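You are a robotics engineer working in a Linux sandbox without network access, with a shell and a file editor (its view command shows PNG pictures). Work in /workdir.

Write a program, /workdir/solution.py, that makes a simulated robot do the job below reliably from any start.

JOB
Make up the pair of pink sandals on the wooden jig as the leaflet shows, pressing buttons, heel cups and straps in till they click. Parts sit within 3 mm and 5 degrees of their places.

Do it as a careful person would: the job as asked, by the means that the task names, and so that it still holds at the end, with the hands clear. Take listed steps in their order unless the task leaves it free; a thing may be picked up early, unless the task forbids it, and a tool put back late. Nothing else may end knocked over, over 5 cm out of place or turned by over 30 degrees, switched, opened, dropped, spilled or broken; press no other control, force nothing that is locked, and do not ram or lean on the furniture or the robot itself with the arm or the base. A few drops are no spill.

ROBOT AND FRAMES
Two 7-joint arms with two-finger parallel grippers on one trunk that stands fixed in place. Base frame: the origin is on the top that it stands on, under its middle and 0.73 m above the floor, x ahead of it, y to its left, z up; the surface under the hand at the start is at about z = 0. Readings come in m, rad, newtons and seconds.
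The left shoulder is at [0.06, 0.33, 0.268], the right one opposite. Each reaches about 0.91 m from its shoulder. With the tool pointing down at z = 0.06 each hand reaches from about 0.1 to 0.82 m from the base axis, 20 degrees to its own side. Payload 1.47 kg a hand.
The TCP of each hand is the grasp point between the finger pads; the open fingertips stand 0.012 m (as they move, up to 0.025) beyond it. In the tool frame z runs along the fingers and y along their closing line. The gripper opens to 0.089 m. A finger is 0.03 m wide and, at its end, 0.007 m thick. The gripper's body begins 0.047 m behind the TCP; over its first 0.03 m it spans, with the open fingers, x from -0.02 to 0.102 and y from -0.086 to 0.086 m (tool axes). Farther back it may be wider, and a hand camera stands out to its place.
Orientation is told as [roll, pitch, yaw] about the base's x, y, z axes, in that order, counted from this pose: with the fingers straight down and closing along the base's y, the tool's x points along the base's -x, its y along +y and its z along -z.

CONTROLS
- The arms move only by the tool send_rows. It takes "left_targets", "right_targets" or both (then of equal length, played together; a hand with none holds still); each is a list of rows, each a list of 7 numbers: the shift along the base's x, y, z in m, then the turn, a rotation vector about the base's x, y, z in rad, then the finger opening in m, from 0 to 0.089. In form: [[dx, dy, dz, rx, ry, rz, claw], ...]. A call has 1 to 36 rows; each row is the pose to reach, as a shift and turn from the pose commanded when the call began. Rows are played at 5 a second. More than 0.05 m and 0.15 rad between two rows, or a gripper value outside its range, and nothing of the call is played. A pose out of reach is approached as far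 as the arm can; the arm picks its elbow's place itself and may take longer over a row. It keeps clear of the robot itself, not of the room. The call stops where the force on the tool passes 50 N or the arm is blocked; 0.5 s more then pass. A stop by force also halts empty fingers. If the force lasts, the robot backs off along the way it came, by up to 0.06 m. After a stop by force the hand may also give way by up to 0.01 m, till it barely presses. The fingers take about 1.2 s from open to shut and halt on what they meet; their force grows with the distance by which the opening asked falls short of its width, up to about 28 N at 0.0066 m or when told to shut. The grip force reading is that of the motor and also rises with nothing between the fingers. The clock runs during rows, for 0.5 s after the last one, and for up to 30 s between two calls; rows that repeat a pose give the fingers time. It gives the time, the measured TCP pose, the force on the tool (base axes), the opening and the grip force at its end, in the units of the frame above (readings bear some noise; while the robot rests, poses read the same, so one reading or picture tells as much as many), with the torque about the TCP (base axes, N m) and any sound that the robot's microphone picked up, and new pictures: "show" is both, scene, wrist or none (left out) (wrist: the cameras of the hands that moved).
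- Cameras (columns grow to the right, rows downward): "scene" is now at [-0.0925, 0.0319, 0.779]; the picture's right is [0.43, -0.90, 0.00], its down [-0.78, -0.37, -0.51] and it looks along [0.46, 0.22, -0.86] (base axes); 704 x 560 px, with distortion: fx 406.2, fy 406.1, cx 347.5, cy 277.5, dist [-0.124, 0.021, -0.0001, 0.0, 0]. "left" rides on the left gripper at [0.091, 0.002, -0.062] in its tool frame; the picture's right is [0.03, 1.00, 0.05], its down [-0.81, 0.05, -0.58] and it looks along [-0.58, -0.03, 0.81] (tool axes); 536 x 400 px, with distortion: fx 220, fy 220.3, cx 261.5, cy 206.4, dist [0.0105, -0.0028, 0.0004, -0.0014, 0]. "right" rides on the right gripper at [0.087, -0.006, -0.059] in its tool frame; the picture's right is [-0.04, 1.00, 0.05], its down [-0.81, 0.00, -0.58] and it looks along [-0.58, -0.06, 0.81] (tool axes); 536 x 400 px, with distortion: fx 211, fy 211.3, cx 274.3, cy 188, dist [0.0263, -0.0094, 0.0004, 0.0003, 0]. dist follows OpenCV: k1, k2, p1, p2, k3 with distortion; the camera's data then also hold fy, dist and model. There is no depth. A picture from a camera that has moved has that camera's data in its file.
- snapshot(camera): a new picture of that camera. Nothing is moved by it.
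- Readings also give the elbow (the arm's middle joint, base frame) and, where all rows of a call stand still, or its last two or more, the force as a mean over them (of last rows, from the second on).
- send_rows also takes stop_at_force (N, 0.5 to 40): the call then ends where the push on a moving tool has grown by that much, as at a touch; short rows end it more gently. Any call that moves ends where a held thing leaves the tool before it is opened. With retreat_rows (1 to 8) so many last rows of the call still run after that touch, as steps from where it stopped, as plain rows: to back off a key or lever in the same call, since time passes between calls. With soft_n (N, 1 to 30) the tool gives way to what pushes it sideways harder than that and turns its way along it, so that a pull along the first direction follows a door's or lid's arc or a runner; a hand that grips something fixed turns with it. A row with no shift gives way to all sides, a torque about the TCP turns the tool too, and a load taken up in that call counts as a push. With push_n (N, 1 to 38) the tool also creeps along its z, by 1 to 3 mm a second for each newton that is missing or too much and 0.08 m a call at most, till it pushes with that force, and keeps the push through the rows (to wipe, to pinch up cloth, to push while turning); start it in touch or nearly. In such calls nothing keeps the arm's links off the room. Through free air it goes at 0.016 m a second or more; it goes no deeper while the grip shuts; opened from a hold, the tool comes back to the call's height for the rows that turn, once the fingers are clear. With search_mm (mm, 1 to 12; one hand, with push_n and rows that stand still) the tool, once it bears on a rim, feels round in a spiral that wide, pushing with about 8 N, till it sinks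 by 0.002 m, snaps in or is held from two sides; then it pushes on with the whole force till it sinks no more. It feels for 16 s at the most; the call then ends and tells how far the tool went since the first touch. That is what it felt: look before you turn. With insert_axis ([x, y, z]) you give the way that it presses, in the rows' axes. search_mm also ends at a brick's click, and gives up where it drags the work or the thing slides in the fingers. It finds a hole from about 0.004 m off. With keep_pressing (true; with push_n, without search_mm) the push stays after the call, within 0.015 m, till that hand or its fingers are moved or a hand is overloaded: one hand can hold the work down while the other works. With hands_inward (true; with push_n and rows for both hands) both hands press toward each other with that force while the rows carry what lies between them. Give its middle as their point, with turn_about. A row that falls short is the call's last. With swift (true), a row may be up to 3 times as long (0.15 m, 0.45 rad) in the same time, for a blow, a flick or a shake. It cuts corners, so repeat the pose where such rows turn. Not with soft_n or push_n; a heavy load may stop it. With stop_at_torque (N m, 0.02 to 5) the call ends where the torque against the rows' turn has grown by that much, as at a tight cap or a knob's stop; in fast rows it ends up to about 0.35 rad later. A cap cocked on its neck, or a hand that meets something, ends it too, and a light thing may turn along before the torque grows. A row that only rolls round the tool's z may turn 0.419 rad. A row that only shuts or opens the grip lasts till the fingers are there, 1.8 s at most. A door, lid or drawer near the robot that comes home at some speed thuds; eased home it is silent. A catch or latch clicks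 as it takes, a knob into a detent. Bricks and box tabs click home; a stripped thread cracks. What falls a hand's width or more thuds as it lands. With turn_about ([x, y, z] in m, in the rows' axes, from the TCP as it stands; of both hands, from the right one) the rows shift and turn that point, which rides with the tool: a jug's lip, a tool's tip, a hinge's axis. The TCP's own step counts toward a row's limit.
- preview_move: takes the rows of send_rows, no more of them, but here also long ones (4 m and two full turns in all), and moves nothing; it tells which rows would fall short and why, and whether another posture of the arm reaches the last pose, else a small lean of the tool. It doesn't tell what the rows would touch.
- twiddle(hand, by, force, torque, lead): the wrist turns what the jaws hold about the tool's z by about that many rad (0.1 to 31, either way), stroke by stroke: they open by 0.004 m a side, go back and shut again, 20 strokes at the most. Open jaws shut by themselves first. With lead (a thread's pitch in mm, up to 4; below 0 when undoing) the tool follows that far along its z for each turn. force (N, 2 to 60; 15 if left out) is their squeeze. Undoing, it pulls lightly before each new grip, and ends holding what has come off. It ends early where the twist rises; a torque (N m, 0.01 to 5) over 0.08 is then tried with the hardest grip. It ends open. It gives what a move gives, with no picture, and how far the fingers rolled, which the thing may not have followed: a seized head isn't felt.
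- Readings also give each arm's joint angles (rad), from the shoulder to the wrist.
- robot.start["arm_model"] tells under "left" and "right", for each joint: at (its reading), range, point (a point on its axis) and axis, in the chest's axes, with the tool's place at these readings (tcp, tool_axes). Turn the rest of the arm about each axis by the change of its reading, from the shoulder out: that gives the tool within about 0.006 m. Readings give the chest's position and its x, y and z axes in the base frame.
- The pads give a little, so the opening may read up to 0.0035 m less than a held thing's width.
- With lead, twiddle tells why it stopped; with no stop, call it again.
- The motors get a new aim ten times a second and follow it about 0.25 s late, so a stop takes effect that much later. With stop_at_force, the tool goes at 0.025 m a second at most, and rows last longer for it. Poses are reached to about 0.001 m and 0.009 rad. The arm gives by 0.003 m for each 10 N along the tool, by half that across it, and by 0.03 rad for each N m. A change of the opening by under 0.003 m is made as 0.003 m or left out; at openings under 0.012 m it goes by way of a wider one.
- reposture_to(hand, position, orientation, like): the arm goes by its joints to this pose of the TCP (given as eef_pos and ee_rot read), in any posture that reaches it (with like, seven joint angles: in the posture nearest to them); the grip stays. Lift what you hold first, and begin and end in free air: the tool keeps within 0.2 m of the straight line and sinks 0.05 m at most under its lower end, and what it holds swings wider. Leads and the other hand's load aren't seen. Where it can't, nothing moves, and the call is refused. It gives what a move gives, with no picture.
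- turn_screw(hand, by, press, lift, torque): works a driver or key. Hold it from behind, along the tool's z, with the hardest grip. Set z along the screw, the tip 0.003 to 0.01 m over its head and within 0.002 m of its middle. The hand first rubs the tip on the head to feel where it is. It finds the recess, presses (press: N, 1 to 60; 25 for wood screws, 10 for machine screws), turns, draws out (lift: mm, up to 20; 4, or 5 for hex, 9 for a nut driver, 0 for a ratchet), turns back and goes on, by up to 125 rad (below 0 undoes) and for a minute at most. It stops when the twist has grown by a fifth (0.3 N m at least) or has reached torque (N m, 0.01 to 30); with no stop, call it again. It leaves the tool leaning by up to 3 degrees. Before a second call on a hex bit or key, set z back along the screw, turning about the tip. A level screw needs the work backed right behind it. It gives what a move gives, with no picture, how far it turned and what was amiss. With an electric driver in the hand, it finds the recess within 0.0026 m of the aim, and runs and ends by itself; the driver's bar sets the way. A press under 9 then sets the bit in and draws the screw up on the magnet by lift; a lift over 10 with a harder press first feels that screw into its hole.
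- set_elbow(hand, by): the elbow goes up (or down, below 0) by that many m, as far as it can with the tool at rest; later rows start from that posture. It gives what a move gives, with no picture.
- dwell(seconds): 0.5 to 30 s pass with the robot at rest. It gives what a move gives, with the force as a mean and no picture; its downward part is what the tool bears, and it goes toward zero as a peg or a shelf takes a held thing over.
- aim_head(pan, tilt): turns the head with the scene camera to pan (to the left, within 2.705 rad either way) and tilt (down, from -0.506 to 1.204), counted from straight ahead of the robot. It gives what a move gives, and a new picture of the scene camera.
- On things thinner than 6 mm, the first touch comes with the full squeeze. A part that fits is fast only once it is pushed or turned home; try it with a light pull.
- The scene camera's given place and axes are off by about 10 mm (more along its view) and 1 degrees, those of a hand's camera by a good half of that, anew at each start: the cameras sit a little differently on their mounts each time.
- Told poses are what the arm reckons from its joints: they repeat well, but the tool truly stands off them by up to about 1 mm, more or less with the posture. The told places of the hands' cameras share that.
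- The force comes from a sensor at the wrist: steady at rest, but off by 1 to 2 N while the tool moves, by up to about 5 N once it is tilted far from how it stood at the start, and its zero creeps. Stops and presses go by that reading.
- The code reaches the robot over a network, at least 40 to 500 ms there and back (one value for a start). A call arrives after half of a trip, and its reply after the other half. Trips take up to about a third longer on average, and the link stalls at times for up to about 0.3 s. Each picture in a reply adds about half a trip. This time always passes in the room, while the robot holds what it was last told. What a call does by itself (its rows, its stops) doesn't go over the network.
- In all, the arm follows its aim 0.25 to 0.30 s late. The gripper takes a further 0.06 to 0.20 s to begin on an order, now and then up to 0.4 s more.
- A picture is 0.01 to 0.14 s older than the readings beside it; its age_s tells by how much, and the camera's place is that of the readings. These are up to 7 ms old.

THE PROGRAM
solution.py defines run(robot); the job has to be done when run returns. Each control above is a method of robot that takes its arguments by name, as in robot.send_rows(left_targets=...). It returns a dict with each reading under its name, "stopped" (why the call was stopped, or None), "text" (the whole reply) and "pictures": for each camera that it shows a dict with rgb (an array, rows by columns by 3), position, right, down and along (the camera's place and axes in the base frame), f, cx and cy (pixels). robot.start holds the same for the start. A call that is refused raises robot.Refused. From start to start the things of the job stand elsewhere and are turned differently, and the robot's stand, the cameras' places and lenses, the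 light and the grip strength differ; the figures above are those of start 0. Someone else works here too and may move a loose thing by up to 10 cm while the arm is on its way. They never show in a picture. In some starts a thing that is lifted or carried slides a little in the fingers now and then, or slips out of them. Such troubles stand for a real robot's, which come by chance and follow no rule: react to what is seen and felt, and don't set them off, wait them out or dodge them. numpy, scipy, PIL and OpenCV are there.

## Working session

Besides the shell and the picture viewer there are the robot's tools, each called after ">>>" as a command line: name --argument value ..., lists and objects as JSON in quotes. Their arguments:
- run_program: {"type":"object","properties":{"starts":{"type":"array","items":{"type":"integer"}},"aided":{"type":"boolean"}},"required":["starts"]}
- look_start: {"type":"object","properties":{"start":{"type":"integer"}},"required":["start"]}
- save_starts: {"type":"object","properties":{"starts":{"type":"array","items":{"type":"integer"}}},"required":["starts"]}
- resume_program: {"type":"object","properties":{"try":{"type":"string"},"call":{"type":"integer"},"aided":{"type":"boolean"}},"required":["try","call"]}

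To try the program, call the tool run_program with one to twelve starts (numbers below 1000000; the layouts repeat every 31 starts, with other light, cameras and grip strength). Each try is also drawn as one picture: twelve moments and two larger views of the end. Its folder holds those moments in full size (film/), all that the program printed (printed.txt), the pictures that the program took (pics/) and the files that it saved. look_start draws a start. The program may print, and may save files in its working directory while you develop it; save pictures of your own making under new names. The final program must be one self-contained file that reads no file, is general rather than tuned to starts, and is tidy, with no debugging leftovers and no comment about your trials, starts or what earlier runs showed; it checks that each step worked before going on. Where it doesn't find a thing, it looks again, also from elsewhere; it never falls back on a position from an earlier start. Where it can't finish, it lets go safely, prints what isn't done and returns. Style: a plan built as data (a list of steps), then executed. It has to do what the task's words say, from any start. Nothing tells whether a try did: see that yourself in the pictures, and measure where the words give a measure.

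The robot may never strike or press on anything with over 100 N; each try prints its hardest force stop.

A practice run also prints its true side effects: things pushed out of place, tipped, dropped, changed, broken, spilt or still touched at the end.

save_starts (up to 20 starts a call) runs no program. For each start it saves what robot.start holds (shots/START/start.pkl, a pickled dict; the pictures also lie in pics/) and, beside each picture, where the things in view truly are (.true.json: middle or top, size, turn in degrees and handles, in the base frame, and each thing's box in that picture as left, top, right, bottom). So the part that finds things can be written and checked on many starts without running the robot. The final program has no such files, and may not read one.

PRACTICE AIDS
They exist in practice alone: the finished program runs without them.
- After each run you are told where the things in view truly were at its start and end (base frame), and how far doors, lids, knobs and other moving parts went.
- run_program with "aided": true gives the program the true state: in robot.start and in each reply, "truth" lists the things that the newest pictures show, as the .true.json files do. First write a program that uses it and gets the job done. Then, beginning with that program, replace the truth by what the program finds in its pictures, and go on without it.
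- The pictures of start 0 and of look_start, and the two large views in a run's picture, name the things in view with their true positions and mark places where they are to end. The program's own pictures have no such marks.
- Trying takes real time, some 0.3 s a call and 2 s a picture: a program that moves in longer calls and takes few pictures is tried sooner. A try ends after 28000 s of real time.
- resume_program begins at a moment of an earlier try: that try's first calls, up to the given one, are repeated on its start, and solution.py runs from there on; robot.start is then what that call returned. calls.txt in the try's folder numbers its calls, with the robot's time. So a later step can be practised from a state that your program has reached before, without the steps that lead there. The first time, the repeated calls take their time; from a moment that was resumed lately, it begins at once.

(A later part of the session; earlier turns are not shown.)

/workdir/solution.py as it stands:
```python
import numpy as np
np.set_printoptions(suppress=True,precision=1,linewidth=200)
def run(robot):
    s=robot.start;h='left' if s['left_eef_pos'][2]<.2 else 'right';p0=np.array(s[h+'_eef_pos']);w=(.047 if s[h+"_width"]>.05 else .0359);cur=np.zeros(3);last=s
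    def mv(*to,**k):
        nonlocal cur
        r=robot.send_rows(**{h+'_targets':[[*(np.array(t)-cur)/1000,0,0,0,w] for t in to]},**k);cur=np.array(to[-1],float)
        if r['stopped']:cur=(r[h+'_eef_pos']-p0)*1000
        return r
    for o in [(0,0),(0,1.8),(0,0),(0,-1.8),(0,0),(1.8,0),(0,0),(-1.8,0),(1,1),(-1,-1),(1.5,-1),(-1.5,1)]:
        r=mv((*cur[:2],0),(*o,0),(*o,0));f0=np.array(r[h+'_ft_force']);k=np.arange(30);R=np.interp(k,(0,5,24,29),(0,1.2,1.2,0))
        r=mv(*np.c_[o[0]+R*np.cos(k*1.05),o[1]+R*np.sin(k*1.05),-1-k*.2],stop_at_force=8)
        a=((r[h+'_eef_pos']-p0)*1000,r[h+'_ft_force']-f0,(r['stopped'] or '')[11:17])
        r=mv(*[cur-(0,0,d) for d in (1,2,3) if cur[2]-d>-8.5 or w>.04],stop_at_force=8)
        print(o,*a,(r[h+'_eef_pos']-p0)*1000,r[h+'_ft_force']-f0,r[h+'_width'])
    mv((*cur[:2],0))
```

>>> resume_program --try "017_start61" --call 288

```text
start 61: the program ran to its end; ended at 615 s after 37 calls; force stops 0; side effects: sa footbed l is still touched; picture: runs/020_start61/film.png
truly, at the start (base frame, m): left black outsole middle [0.202, 0.432, 0.01], turned -6.0 degrees; left cork midsole middle [0.237, -0.107, -0.002], turned -25.0 degrees; left cream footbed middle [0.455, 0.648, -0.004], turned -4.0 degrees; right black outsole middle [0.211, 0.266, 0.01], turned -112.0 degrees; right cork midsole middle [0.335, 0.009, -0.002], turned 168.0 degrees; right cream footbed middle [0.42, 0.549, -0.004], turned 170.0 degrees; teal cushion button middle [0.359, 0.097, -0.004], turned -67.0 degrees; teal cushion button middle [0.223, 0.503, -0.004], turned 138.0 degrees; pink heel cup middle [0.496, 0.431, 0.013], turned -122.0 degrees; pink buckle strap middle [0.616, 0.681, 0.001], turned 136.0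 degrees; pink flower strap middle [0.765, 0.54, 0.002], turned -100.0 degrees; teal cushion button middle [0.287, 0.268, -0.004], turned 50.0 degrees; teal cushion button middle [0.082, 0.162, -0.004], turned 39.0 degrees; pink heel cup middle [0.487, 0.056, 0.018], turned -14.0 degrees; pink buckle strap middle [0.282, 0.141, 0.001], turned 127.0 degrees; pink flower strap middle [0.529, -0.142, 0.002], turned -87.0 degrees
truly, at the end (base frame, m): left black outsole middle [0.47, 0.319, 0.025], turned -13.0 degrees; left cork midsole middle [0.469, 0.32, 0.022], turned -13.0 degrees; left cream footbed middle [0.468, 0.322, 0.057], turned -13.0 degrees; right black outsole middle [0.44, 0.198, 0.025], turned -14.0 degrees; right cork midsole middle [0.44, 0.198, 0.022], turned -14.0 degrees; right cream footbed middle [0.42, 0.549, -0.004], turned 170.0 degrees; teal cushion button middle [0.359, 0.097, -0.004], turned -67.0 degrees; pink heel cup middle [0.496, 0.431, 0.013], turned -122.0 degrees; pink buckle strap middle [0.616, 0.681, 0.001], turned 136.0 degrees; teal cushion button middle [0.287, 0.268, -0.004], turned 50.0 degrees; teal cushion button middle [0.082, 0.162, -0.004], turned 39.0 degrees; pink heel cup middle [0.487, 0.056, 0.018], turned -14.0 degrees; pink buckle strap middle [0.282, 0.141, 0.001], turned 127.0 degrees; pink flower strap middle [0.529, -0.142, 0.002], turned -87.0 degrees; sandal leaflet middle [0.681, 0.203, 0.117], turned -104.0 degrees; finisher leaflet middle [0.49, -0.569, 0.117], turned -104.0 degrees
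(0, 0) [-0.2  0.4 -2.5] [-2.6 -0.7  4.2] row 20 [-0.4  0.4 -2.6] [-1.5 -0.7  1. ] 0.0508
(0, 1.8) [ 0.9  2.5 -5.5] [-1.9  0.8  3.7]  [ 1.5  2.  -7.7] [-2.7  0.2  6.2] 0.0512
(0, 0) [ 1.7  0.1 -7. ] [0.2 0.2 0.3]  [ 1.6 -0.3 -7.4] [ 0.1 -0.1  0.7] 0.0512
(0, -1.8) [-0.1 -1.2 -6.4] [ 0.  -0.1  0. ]  [-0.1 -1.  -9.3] [-0.2 -0.2 -0.5] 0.0512
(0, 0) [ 0.   0.8 -6.4] [-0.6  0.2  2.1]  [-0.2  0.7 -8.3] [-1.2  0.   3.4] 0.0512
(1.8, 0) [ 1.2  0.8 -6.3] [ 0.1 -0.2  0. ]  [ 1.5  0.8 -8.4] [-0.3 -0.1  2. ] 0.0512
(0, 0) [-0.8  1.1 -7. ] [-0.2 -0.1  0.1]  [-0.1  1.1 -8.4] [-0.8  0.   1.9] 0.0512
(-1.8, 0) [-2.5  1.  -6.2] [-0.2 -0.1  0. ]  [-2.5  1.  -9. ] [0.3 0.  0.3] 0.0512
(1, 1) [ 0.7  2.1 -6.1] [-0.1  0.1  0.1]  [ 0.9  2.2 -8.9] [-0.4  0.   1.2] 0.0512
(-1, -1) [-1.7  0.  -6. ] [-0.2  0.3  0.3]  [-1.1  0.4 -8.9] [0.7 0.5 1.3] 0.0512
(1.5, -1) [ 1.3 -0.1 -6.4] [0.2 0.2 0.1]  [ 1.5 -0.1 -9.1] [ 0.3 -0.2  1.5] 0.0512
(-1.5, 1) [-1.8  1.8 -7.3] [ 0.  -0.2  0.2]  [-1.7  1.8 -9.2] [-1.7 -0.1  3.2] 0.0512
```

>>> resume_program --try "017_start43" --call 518

```text
start 43: the program ran to its end; ended at 731 s after 37 calls; force stops 0; side effects: sa cup l is still touched; picture: runs/021_start43/film.png
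truly, at the start (base frame, m): left black outsole middle [0.297, 0.235, 0.008], turned 4.0 degrees; left cork midsole middle [0.22, 0.317, -0.003], turned 26.0 degrees; left cream footbed middle [0.252, 0.438, -0.005], turned 5.0 degrees; right black outsole middle [0.305, -0.113, 0.008], turned -13.0 degrees; right cork midsole middle [0.315, -0.229, -0.003], turned 28.0 degrees; right cream footbed middle [0.233, -0.347, -0.005], turned -12.0 degrees; teal cushion button middle [0.136, 0.196, -0.005], turned 27.0 degrees; teal cushion button middle [0.103, 0.054, -0.005], turned -72.0 degrees; pink heel cup middle [0.434, 0.257, 0.015], turned 4.0 degrees; pink buckle strap middle [0.561, 0.427, 0.0], turned -120.0 degrees; pink flower strap middle [0.515, 0.354, 0.0], turned -51.0 degrees; teal cushion button middle [0.162, -0.036, -0.005], turned 145.0 degrees; teal cushion button middle [0.087, -0.027, -0.005], turned 81.0 degrees; pink heel cup middle [0.575, -0.184, 0.011], turned 128.0 degrees; pink buckle strap middle [0.491, -0.381, 0.0], turned -144.0 degrees; pink flower strap middle [0.657, -0.298, 0.0], turned 82.0 degrees
truly, at the end (base frame, m): left black outsole middle [0.364, 0.115, 0.022], turned 4.0 degrees; left cork midsole middle [0.364, 0.115, 0.019], turned 4.0 degrees; left cream footbed middle [0.365, 0.115, 0.03], turned 4.0 degrees; right black outsole middle [0.372, 0.0, 0.022], turned 4.0 degrees; right cork midsole middle [0.372, 0.0, 0.019], turned 4.0 degrees; right cream footbed middle [0.372, 0.001, 0.03], turned 4.0 degrees; teal cushion button middle [0.308, 0.111, 0.04], turned 23.0 degrees; teal cushion button middle [0.382, 0.117, 0.04], turned 149.0 degrees; pink heel cup middle [0.306, 0.114, 0.057], turned 4.0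 degrees; pink buckle strap middle [0.561, 0.427, 0.0], turned -120.0 degrees; pink flower strap middle [0.515, 0.354, 0.0], turned -51.0 degrees; teal cushion button middle [0.316, -0.004, 0.04], turned -10.0 degrees; teal cushion button middle [0.39, 0.001, 0.04], turned 32.0 degrees; pink heel cup middle [0.575, -0.184, 0.011], turned 128.0 degrees; pink buckle strap middle [0.491, -0.381, 0.0], turned -144.0 degrees; pink flower strap middle [0.657, -0.298, 0.0], turned 82.0 degrees
(0, 0) [-0.2  0.  -2.7] [ 0.  -0.1  0. ] row 27 [ 0.5  0.1 -5.8] [-0.1  0.   0.1] 0.0444
(0, 1.8) [ 0.8  2.2 -2. ] [ 0.1 -0.8  1.3] row 26 [ 0.8  2.6 -2. ] [-0.1 -0.7  1.1] 0.0444
(0, 0) [-0.6 -0.2 -7.6] [0.1 0.  0.1]  [-0.6 -0.2 -7.5] [0.2 0.  0.1] 0.0444
(0, -1.8) [ 0.7 -1.8 -4. ] [-0.4  0.6  0.5] row 20 [ 0.8 -1.6 -7.5] [-0.2  0.6  0.3] 0.0444
(0, 0) [-0.4  0.4 -7.2] [ 0.7 -0.2  0.2]  [-0.6  0.5 -8.1] [0.4 0.  0.5] 0.0444
(1.8, 0) [ 2.1  0.6 -2.1] [-0.1 -0.2  1.1] row 21 [ 2.1  1.  -2.2] [-1.6 -2.7  6.9] 0.0444
(0, 0) [-0.1 -0.1 -7. ] [0.1 0.  0. ]  [ 0.1 -0.2 -7.8] [ 0.  -0.1  0. ] 0.0444
(-1.8, 0) [-1.8  0.2 -2.3] [-0.4 -0.4  3.1] row 17 [-1.8 -0.1 -2.3] [-0.1 -1.1  1.6] 0.0444
(1, 1) [-0.2  1.4 -6.5] [ 0.1 -0.3  0. ]  [-0.1  1.4 -7.8] [ 0.  -0.1  0.2] 0.0444
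(-1, -1) [-1.7 -0.9 -2.3] [-0.1 -0.4  1.1] row 22 [-1.6 -0.4 -2.4] [-1.2 -2.7  6.6] 0.0444
(1.5, -1) [ 1.5 -1.3 -6.8] [0.3 0.3 0.2]  [ 1.6 -1.1 -7.9] [0.2 0.2 0.1] 0.0444
(-1.5, 1) [-1.3  0.9 -2.3] [-0.5 -1.4  3.6] row 21 [-1.4  1.4 -2.2] [ 0.2 -0.6  1. ] 0.0444
```

```bash
cd /workdir && wc -l src/*.py dev/*.py *.py && cat build.py ed.py lg.py
```

```text
    81 src/00_head.py
    69 src/10_mesh.py
   132 src/11_shapes.py
   191 src/20_arm.py
   175 src/25_view.py
   127 src/30_fit.py
   229 src/40_find.py
   130 src/50_bench.py
   166 src/60_plan.py
   405 src/70_work.py
    49 src/90_run.py
    29 dev/again.py
    22 dev/data.py
    16 dev/full.py
    76 dev/mech.py
    66 dev/mech2.py
    21 dev/near.py
    13 dev/probe.py
    23 dev/rec.py
    26 dev/replay.py
    19 dev/survey.py
    57 ba.py
    15 build.py
     6 ed.py
    20 lg.py
     7 lst.py
    68 mfit.py
    12 mos.py
    12 rect.py
    16 rp.py
    10 rps.py
    16 solution.py
    36 t1.py
     9 t10.py
    12 t11.py
    34 t2.py
    32 t3.py
    26 t4.py
    12 t5.py
    10 t6.py
    14 t7.py
    25 t8.py
    15 t9.py
    91 xlib.py
  2620 total
import glob,sys
# build.py [-n MAXPREFIX] [dev files...]
a=sys.argv[1:]; top='99'
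if a[:1]==['-n']: top=a[1]; a=a[2:]
s=''.join(open(f).read() for f in sorted(glob.glob('src/*.py')) if f[4:6]<=top).rstrip('\n')+'\n'
for f in a: s+='\n\n'+open(f).read()
open('solution.py','w').write(s); compile(s,'solution.py','exec'); print(s.count('\n'),'lines')
import dis,builtins,types
def walk(c):
    yield c
    for k in c.co_consts:
        if isinstance(k,types.CodeType): yield from walk(k)
code=compile(s,'solution.py','exec'); g={'__name__':'x'}; exec(code,g)
miss={i.argval for c in walk(code) for i in dis.get_instructions(c) if i.opname=='LOAD_GLOBAL' and i.argval not in g and not hasattr(builtins,i.argval)}
print('UNDEFINED',miss) if miss else print('names ok', 'run' in g)
def sub(f,*pairs):
    s=open(f).read()
    for a,b in zip(pairs[::2],pairs[1::2]):
        assert s.count(a)==1,(f,s.count(a),a[:70])
        s=s.replace(a,b)
    open(f,'w').write(s)
import sys,re
# lg.py run [from to] [-a]: compact log; default only problems
a=[x for x in sys.argv[1:] if x!='-a'];full='-a' in sys.argv or len(a)>1;lo,hi=(int(a[1]),int(a[2])) if len(a)>2 else (0,1e9)
seen={};step='';n=0
for l in open(f'runs/{a[0]}/log.txt'):
    m=re.match(r'\[(\d+) t\d+\] (.*)',l)
    if not m: print(l.rstrip()[:160]);continue
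    k,s=int(m[1]),re.sub(' +',' ',m[2]).replace('[ ','[').replace(' ]',']').replace('np.float64','')
    s=re.sub(r'stopped in row \d+ \(\w+ hand\): ','',s);s=re.sub(r'; the commanded pose.*','',s);s=re.sub(r'row (\d+)(, \d+)*, (\d+) \(row \d+:',r'\1-\3 (',s)
    if not lo<=k<=hi or 'as much as was asked' in s: continue
    if not full:
        if s.startswith('====='): step=s[6:].replace('the ','').replace(' sandal','');continue
        if not s.startswith(('PRINT','real','stock','!','REF')): continue
        s=s.replace('PRINT ','').replace('Setback: ','')+(' <'+step+'>' if step else '');step=''
    key=re.sub(r'[-\d. ]+','',s)
    if s.startswith('>') or not full:
        seen[key]=seen.get(key,0)+1
        if seen[key]>3: continue
    print(k,s[:170]);n+=1
    if n>70: print('...');break
```

```bash
cd /workdir && cat src/00_head.py src/10_mesh.py src/11_shapes.py
```

```text
"""Makes up the pair of pink sandals on the wooden jig.

The hand cameras are calibrated from a survey of the bench. Every part is then found by fitting its
shape to the pictures, measured again in the fingers, set on its seat, checked there and, if it
snaps, pressed till it clicks. A part that can't go straight to its seat, because it lies on its
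side or beyond the reach of a hand, is first put down on a free spot and taken anew.
"""
import itertools
from collections import Counter, namedtuple

import cv2
import numpy as np
from scipy import fft, ndimage, sparse
from scipy.spatial import KDTree
from scipy.spatial.transform import Rotation

MM, DEG = 0.001, np.pi / 180
X, Y, Z = np.eye(3)
norm = np.linalg.norm


# ---------------------------------------------------------------- poses (4 x 4 matrices)

def rot(vector):
    return cv2.Rodrigues(np.array(vector, float))[0]


def rotvec(matrix):
    return Rotation.from_matrix(matrix[:3, :3]).as_rotvec()


def frame(place=(0, 0, 0), axes=np.eye(3)):
    pose = np.eye(4)
    pose[:3, :3], pose[:3, 3] = axes, place
    return pose


def inv(pose):
    return frame(-pose[:3, :3].T @ pose[:3, 3], pose[:3, :3].T)


def apply(pose, points):
    return np.asarray(points) @ pose[:3, :3].T + pose[:3, 3]


def nudged(pose, step):
    """The pose shifted by step[:3] and turned about its origin by step[3:], in base axes."""
    return frame(pose[:3, 3] + step[:3], rot(step[3:6]) @ pose[:3, :3])


def gap(goal, pose):
    """The step that nudges pose into goal."""
    return np.r_[goal[:3, 3] - pose[:3, 3], rotvec(goal[:3, :3] @ pose[:3, :3].T)]


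def raised(pose, height):
    return frame(pose[:3, 3] + Z * height, pose[:3, :3])


def at_height(pose, height):
    return raised(pose, height - pose[2, 3])


def unit(vectors):
    return vectors / np.maximum(norm(vectors, axis=-1, keepdims=True), 1e-12)


def levelling(up):
    """The shortest turn that makes this direction vertical."""
    axis = np.cross(up, Z)
    return rot((unit(axis) if norm(axis) > 1e-6 else Y) * np.arctan2(norm(axis), up[2]))


def bearing(vector):
    return np.arctan2(vector[1], vector[0])


def wrapped(angle):
    return (angle + np.pi) % (2 * np.pi) - np.pi


# ---------------------------------------------------------------- shapes

# For each material, the mix of red, green and blue in which it stands out from what lies around it.
CHANNELS = {"pink": (.6, -1, .4), "teal": (-.8, .6, .2), "cork": (.8, 0, -.8), "cream": (.5, .3, -.3),
            "black": (-.7, -.7, -.6), "white": (0, .4, .3), "gold": (.3, .4, -.7), "hole": (-.3, -.3, 0),
            "wood": (.8, 0, -.8), "line": (-.6, -.6, 0), "unseen": (0, 0, 0)}
MATERIALS = list(CHANNELS)
MIXES = np.array(list(CHANNELS.values()), np.float32)


class Shape:
    """A rigid thing, given in mm: lofts through convex sections, and level marks.

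    A loft is of one material, or has one for each side of its sections. A mark runs anticlockwise,
    seen from the side that it faces.
    """

    def __init__(self, lofts, marks=()):
        points, faces, stuff = [], [], []
        for material, sections in lofts:
            sections = np.array(sections, float)
            count, corners = sections.shape[:2]
            index = np.arange(count * corners).reshape(count, corners)
            beside = np.roll(index, -1, 1)
            loft = [np.stack([index[:-1], beside[:-1], beside[1:]], -1).reshape(-1, 3),
                    np.stack([index[:-1], beside[1:], index[1:]], -1).reshape(-1, 3),
                    [index[0, [0, k + 1, k]] for k in range(1, corners - 1)],
                    [index[-1, [0, k, k + 1]] for k in range(1, corners - 1)]]
            loft, flat = np.vstack(loft), sections.reshape(-1, 3)
            if np.linalg.det(flat[loft]).sum() < 0:
                loft = loft[:, ::-1]
            faces += list(loft + len(points))
            coat = np.resize([MATERIALS.index(name) for name in material.split()], corners)
            stuff += list(coat) * (2 * count - 2) + [coat[0]] * (2 * corners - 4)
            points += list(flat)
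        self.solid = np.array(points) * MM
        sides = {}
        for number, face in enumerate(faces):
            for k in range(3):
                sides[face[k - 1], face[k]] = number
        edges = [(a, b, face, sides[b, a], stuff[face]) for (a, b), face in sides.items() if a < b]
        for material, loop in marks:
            index = len(points) + np.arange(len(loop))
            upward = int(np.cross(loop, np.roll(loop, -1, 0))[:, 2].sum() > 0)
            edges += [(a, b, -1, upward, MATERIALS.index(material)) for a, b in zip(index, np.roll(index, -1))]
            points += list(loop)
        self.points, self.faces, self.stuff = np.array(points) * MM, np.array(faces), np.array(stuff)
        self.edges = np.array(edges)
        a, b, c = self.points[self.faces].transpose(1, 0, 2)
        normals = unit(np.cross(b - a, c - a))
        self.creases = (normals[self.edges[:, 2]] * normals[self.edges[:, 3]]).sum(1) < 0.4
        self.middle = (self.solid.min(0) + self.solid.max(0)) / 2
        self.radius = norm(self.solid - self.middle, axis=1).max()
        areas = np.cumsum(norm(np.cross(b - a, c - a), axis=1))
        drawn = np.searchsorted(areas, np.linspace(0, areas[-1], 1000)[1:-1])
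        shares = np.random.default_rng(0).dirichlet((1, 1, 1), len(drawn))
        self.skin = np.einsum("nk,nkj->nj", shares, self.points[self.faces[drawn]])
        self.skin_stuff, self.skin_normals = self.stuff[drawn], normals[drawn]


def oblong(x, y, z, length, width):
    return [(x + i * length / 2, y + j * width / 2, z) for i, j in ((1, 1), (-1, 1), (-1, -1), (1, -1))]


def circle(x, y, z, radius, corners=16):
    return [(x + radius * np.cos(a), y + radius * np.sin(a), z)
            for a in np.arange(corners) * 2 * np.pi / corners + np.pi / 2]


# The kit at scale 1, in mm, for the left sandal: x runs from the heel to the toe, y to the outer side.
OUTLINE = np.array([
    (-87.3, 1.0), (-85.2, 11.5), (-79.4, 20.4), (-70.5, 26.4), (-60, 27.9), (-45, 28.4), (-30, 29.3),
    (-15, 29.8), (-2, 31.1), (12, 33.5), (28, 35.2), (43, 34.8), (57.1, 30.8), (70.3, 23.2), (80.4, 13.6),
    (85.8, 4.6), (87.7, -4), (85.7, -12.9), (79.3, -21.4), (68.2, -29), (55.1, -33.6), (41, -35.3),
    (27, -33.9), (12, -30.1), (0.1, -26), (-9, -23.5), (-17, -23), (-30, -24.3), (-45, -25.8), (-60, -26.3),
    (-70.6, -25.1), (-79.7, -18.8), (-85.3, -9.7)])
THICKNESS = {"jig": 14.0, "outsole": 8.3, "midsole": 12.8, "footbed": 8.8}
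DOWELS, DOWEL_TOP = [(-58.1, 0.7), (18.3, 0.7)], 36.4
JIG_SIZE, SANDAL_OFFSET = (210.3, 236.2), 59.95
PINS, PIN_HEIGHT = [(-91.5, 1), (-61.7, 32), (-61.7, -30.5), (36.5, 39.3), (36.5, -39.3), (92, -4)], 11
TAB_DEPTH, CUP_RADIUS, CUP_TAB = 7.6, 20.85, 17.85
STRAPS = {"buckle strap": dict(at=(-6.8, 3.25), span=20.87, rise=35.9, top=44.5),
          "flower strap": dict(at=(42.15, -0.2), span=28.68, rise=23.6, top=33.6)}
SOLES = ("outsole", "midsole", "footbed")
UPPERS = ("heel cup", "buckle strap", "flower strap")
LEFT, RIGHT = SIDES = 1, -1


def outline(side):
    """The sole's rim as a smooth loop that begins and ends at the heel."""
    ahead = np.roll(OUTLINE, -1, 0)
    halfway = (9 * (OUTLINE + ahead) - np.roll(OUTLINE, 1, 0) - np.roll(ahead, -1, 0)) / 16
    return np.stack([halfway, ahead], 1).reshape(-1, 2) * (1, side)


def sole_shape(kind, side):
    rim, top = outline(side), THICKNESS[kind]
    body = [[(*a, 0), (*a, top), (*b, top), (*b, 0)] for a, b in zip(rim[:len(OUTLINE)], rim[::-1])]
    if kind == "outsole":
        profile = (top, 3.05), (DOWEL_TOP - 2.5, 3.05), (DOWEL_TOP, 2)
        dowels = [("white", [circle(x, y * side, z, radius, 10) for z, radius in profile]) for x, y in DOWELS]
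        return Shape([("black", body)] + dowels)
    holes = [circle(x, y * side, top, 3.35) for x, y in DOWELS]
    if kind == "footbed":
        x, y = DOWELS[0]
        holes.append(oblong(x - CUP_RADIUS, y * side, top, 3.8, 10.8))
        for sign in (1, -1):
            holes.append(oblong(x + CUP_TAB, y * side + sign * CUP_RADIUS, top, 10.8, 3.8))
            holes += [oblong(strap["at"][0], strap["at"][1] * side + sign * strap["span"], top, 14.8, 3.8)
                      for strap in STRAPS.values()]
    return Shape([("cork" if kind == "midsole" else "cream", body)], [("hole", hole) for hole in holes])


def jig_shape():
    top = THICKNESS["jig"]
    lines = [("line", [(x, y + side * SANDAL_OFFSET, top) for x, y in outline(side)[::-side]]) for side in SIDES]
    pins = [("unseen", [circle(x, (y + SANDAL_OFFSET) * side, z, 3, 6) for z in (top, top + PIN_HEIGHT)])
            for x, y in PINS for side in SIDES]
    return Shape([("wood", [oblong(-0.3, 0, z, *JIG_SIZE) for z in (0, top)])] + pins, lines)


def tab(x, y, length, width):
    taper = (2.6, 2) if length > width else (2, 2.6)
    return "pink", [oblong(x, y, 0, length, width), oblong(x, y, -4.6, length, width),
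                    oblong(x, y, -TAB_DEPTH, length - taper[0], width - taper[1])]


def strap_shape(kind):
    span, rise, top = (STRAPS[kind][key] for key in ("span", "rise", "top"))
    angles = np.linspace(0, np.pi, 23)
    arch = np.c_[np.cos(angles), np.sin(angles)]
    arch /= (abs(arch) ** 2.5).sum(1, keepdims=True) ** 0.4
    normals = unit(np.sign(arch) * abs(arch) ** 1.5 / (span, rise))
    band = [[(x, *(point + normal * out)) for x, out, _ in oblong(0, 0, 0, 19, 4.2)]
            for point, normal in zip(arch * (span, rise), normals)]
    if kind == "buckle strap":
        ornament = "gold", [oblong(0, 0, z, 17.9, 19.3) for z in (37, top)]
    else:
        ornament = "white", [circle(0, 0, z, radius, 12) for z, radius in ((25.9, 10.6), (32.2, 10.6), (top, 8.2))]
    return Shape([("pink", band), ornament, tab(0, span, 13.9, 3.3), tab(0, -span, 13.9, 3.3)])


def cup_shape():
    angles = np.r_[0, 0, np.linspace(0, np.pi, 15), np.pi, np.pi] + np.pi / 2
    normals = np.c_[np.cos(angles), np.sin(angles)]
    path = normals * CUP_RADIUS + np.outer(np.r_[24, 12, np.zeros(15), 12, 24], (1, 0))
    heights = np.interp(path[:, 0], (-CUP_RADIUS, 0, 24), (34.2, 30.4, 18.6))
    wall = [[(*(point + normal * out), z)
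             for z, out in ((0, -2), (0, 2), (top, 1.8), (top + 1, 1.2), (top + 1, -1.2), (top, -1.8))]
            for point, normal, top in zip(path, normals, heights)]
    return Shape([("pink pink white white white pink", wall), tab(-CUP_RADIUS, 0, 3.2, 10),
                  tab(CUP_TAB, CUP_RADIUS, 10, 3.2), tab(CUP_TAB, -CUP_RADIUS, 10, 3.2)])


def button_shape():
    profile = (0, 11.6), (7, 11.6), (9, 8), (9.7, 3)
    return Shape([("teal", [circle(0, 0, z, radius, 20) for z, radius in profile])],
                 [("hole", circle(0, 0, 0, 3.35)[::-1])])


# Shapes by kind and side; the side is 0 for parts that fit either sandal.
SHAPES = {(kind, side): sole_shape(kind, side) for kind in SOLES for side in SIDES}
SHAPES.update({(kind, 0): strap_shape(kind) for kind in STRAPS})
SHAPES.update({("heel cup", 0): cup_shape(), ("button", 0): button_shape(), ("jig", 0): jig_shape()})

WIDE_OPEN = 0.089
PLAY = 5 * MM  # between a part and each finger that is about to close on it


def fingertip(opening):
    """How far beyond the TCP the fingers end: they swing forward on their links as they close."""
    return np.sqrt(0.055 ** 2 - (opening / 2 - 0.009) ** 2) - 0.030


def hand_shape(opening):
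    """What the gripper hides from its own camera, in the tool's frame."""
    tip, inner = fingertip(opening) / MM, opening / MM / 2
    lofts = [("unseen", [oblong(0, 0, -44, 44, 70), oblong(0, 0, -70, 70, 100), oblong(0, 0, -130, 80, 110)])]
    for sign in (1, -1):
        profile = (tip + 1.5, 0, 8), (tip - 18, 0, 10), (tip - 30, 0, 17), (tip - 52, 0, 35), (tip - 68, -20, 35)
        finger = [oblong(0, sign * (inner + (a + b) / 2), z, 33, b - a + 1) for z, a, b in profile]
        lofts.append(("unseen", finger + [oblong(0, sign * 35, -95, 33, 60)]))
    return Shape(lofts)


def hand_points(width):
    """Points on the fingers, as they close on this width, and on the rest of the hand, in the tool's frame."""
    tip, inner, play = fingertip(width) / MM, width / MM / 2, PLAY / MM

    def section(back, thickness, across, along):
        return [(x, sign * (inner + y), tip - back) for sign in (1, -1)
                for y in np.linspace(play + thickness, 1, across) for x in np.linspace(-15, 15, along)]

    fingers = section(0, 7.5, 4, 9) + section(8, 8.5, 3, 3) + section(18, 10, 3, 3) + section(30, 17, 3, 3)
    body = section(41, 28, 2, 3) + section(52, 41, 3, 3) + section(68, 41, 1, 3)
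    body += oblong(0, 0, -47, 40, 60) + oblong(0, 0, -72, 60, 100) + oblong(0, 0, -100, 40, 130)
    body += [point for z in (-95, -130, -170, -210, -250, -295) for point in circle(0, 0, z, 42, 8)]
    body += oblong(93, 0, -48, 26, 32) + oblong(103, 0, -72, 36, 32) + [(93, 0, -45), (70, 0, -75)]
    return np.array(fingers) * MM, np.array(body) * MM
```

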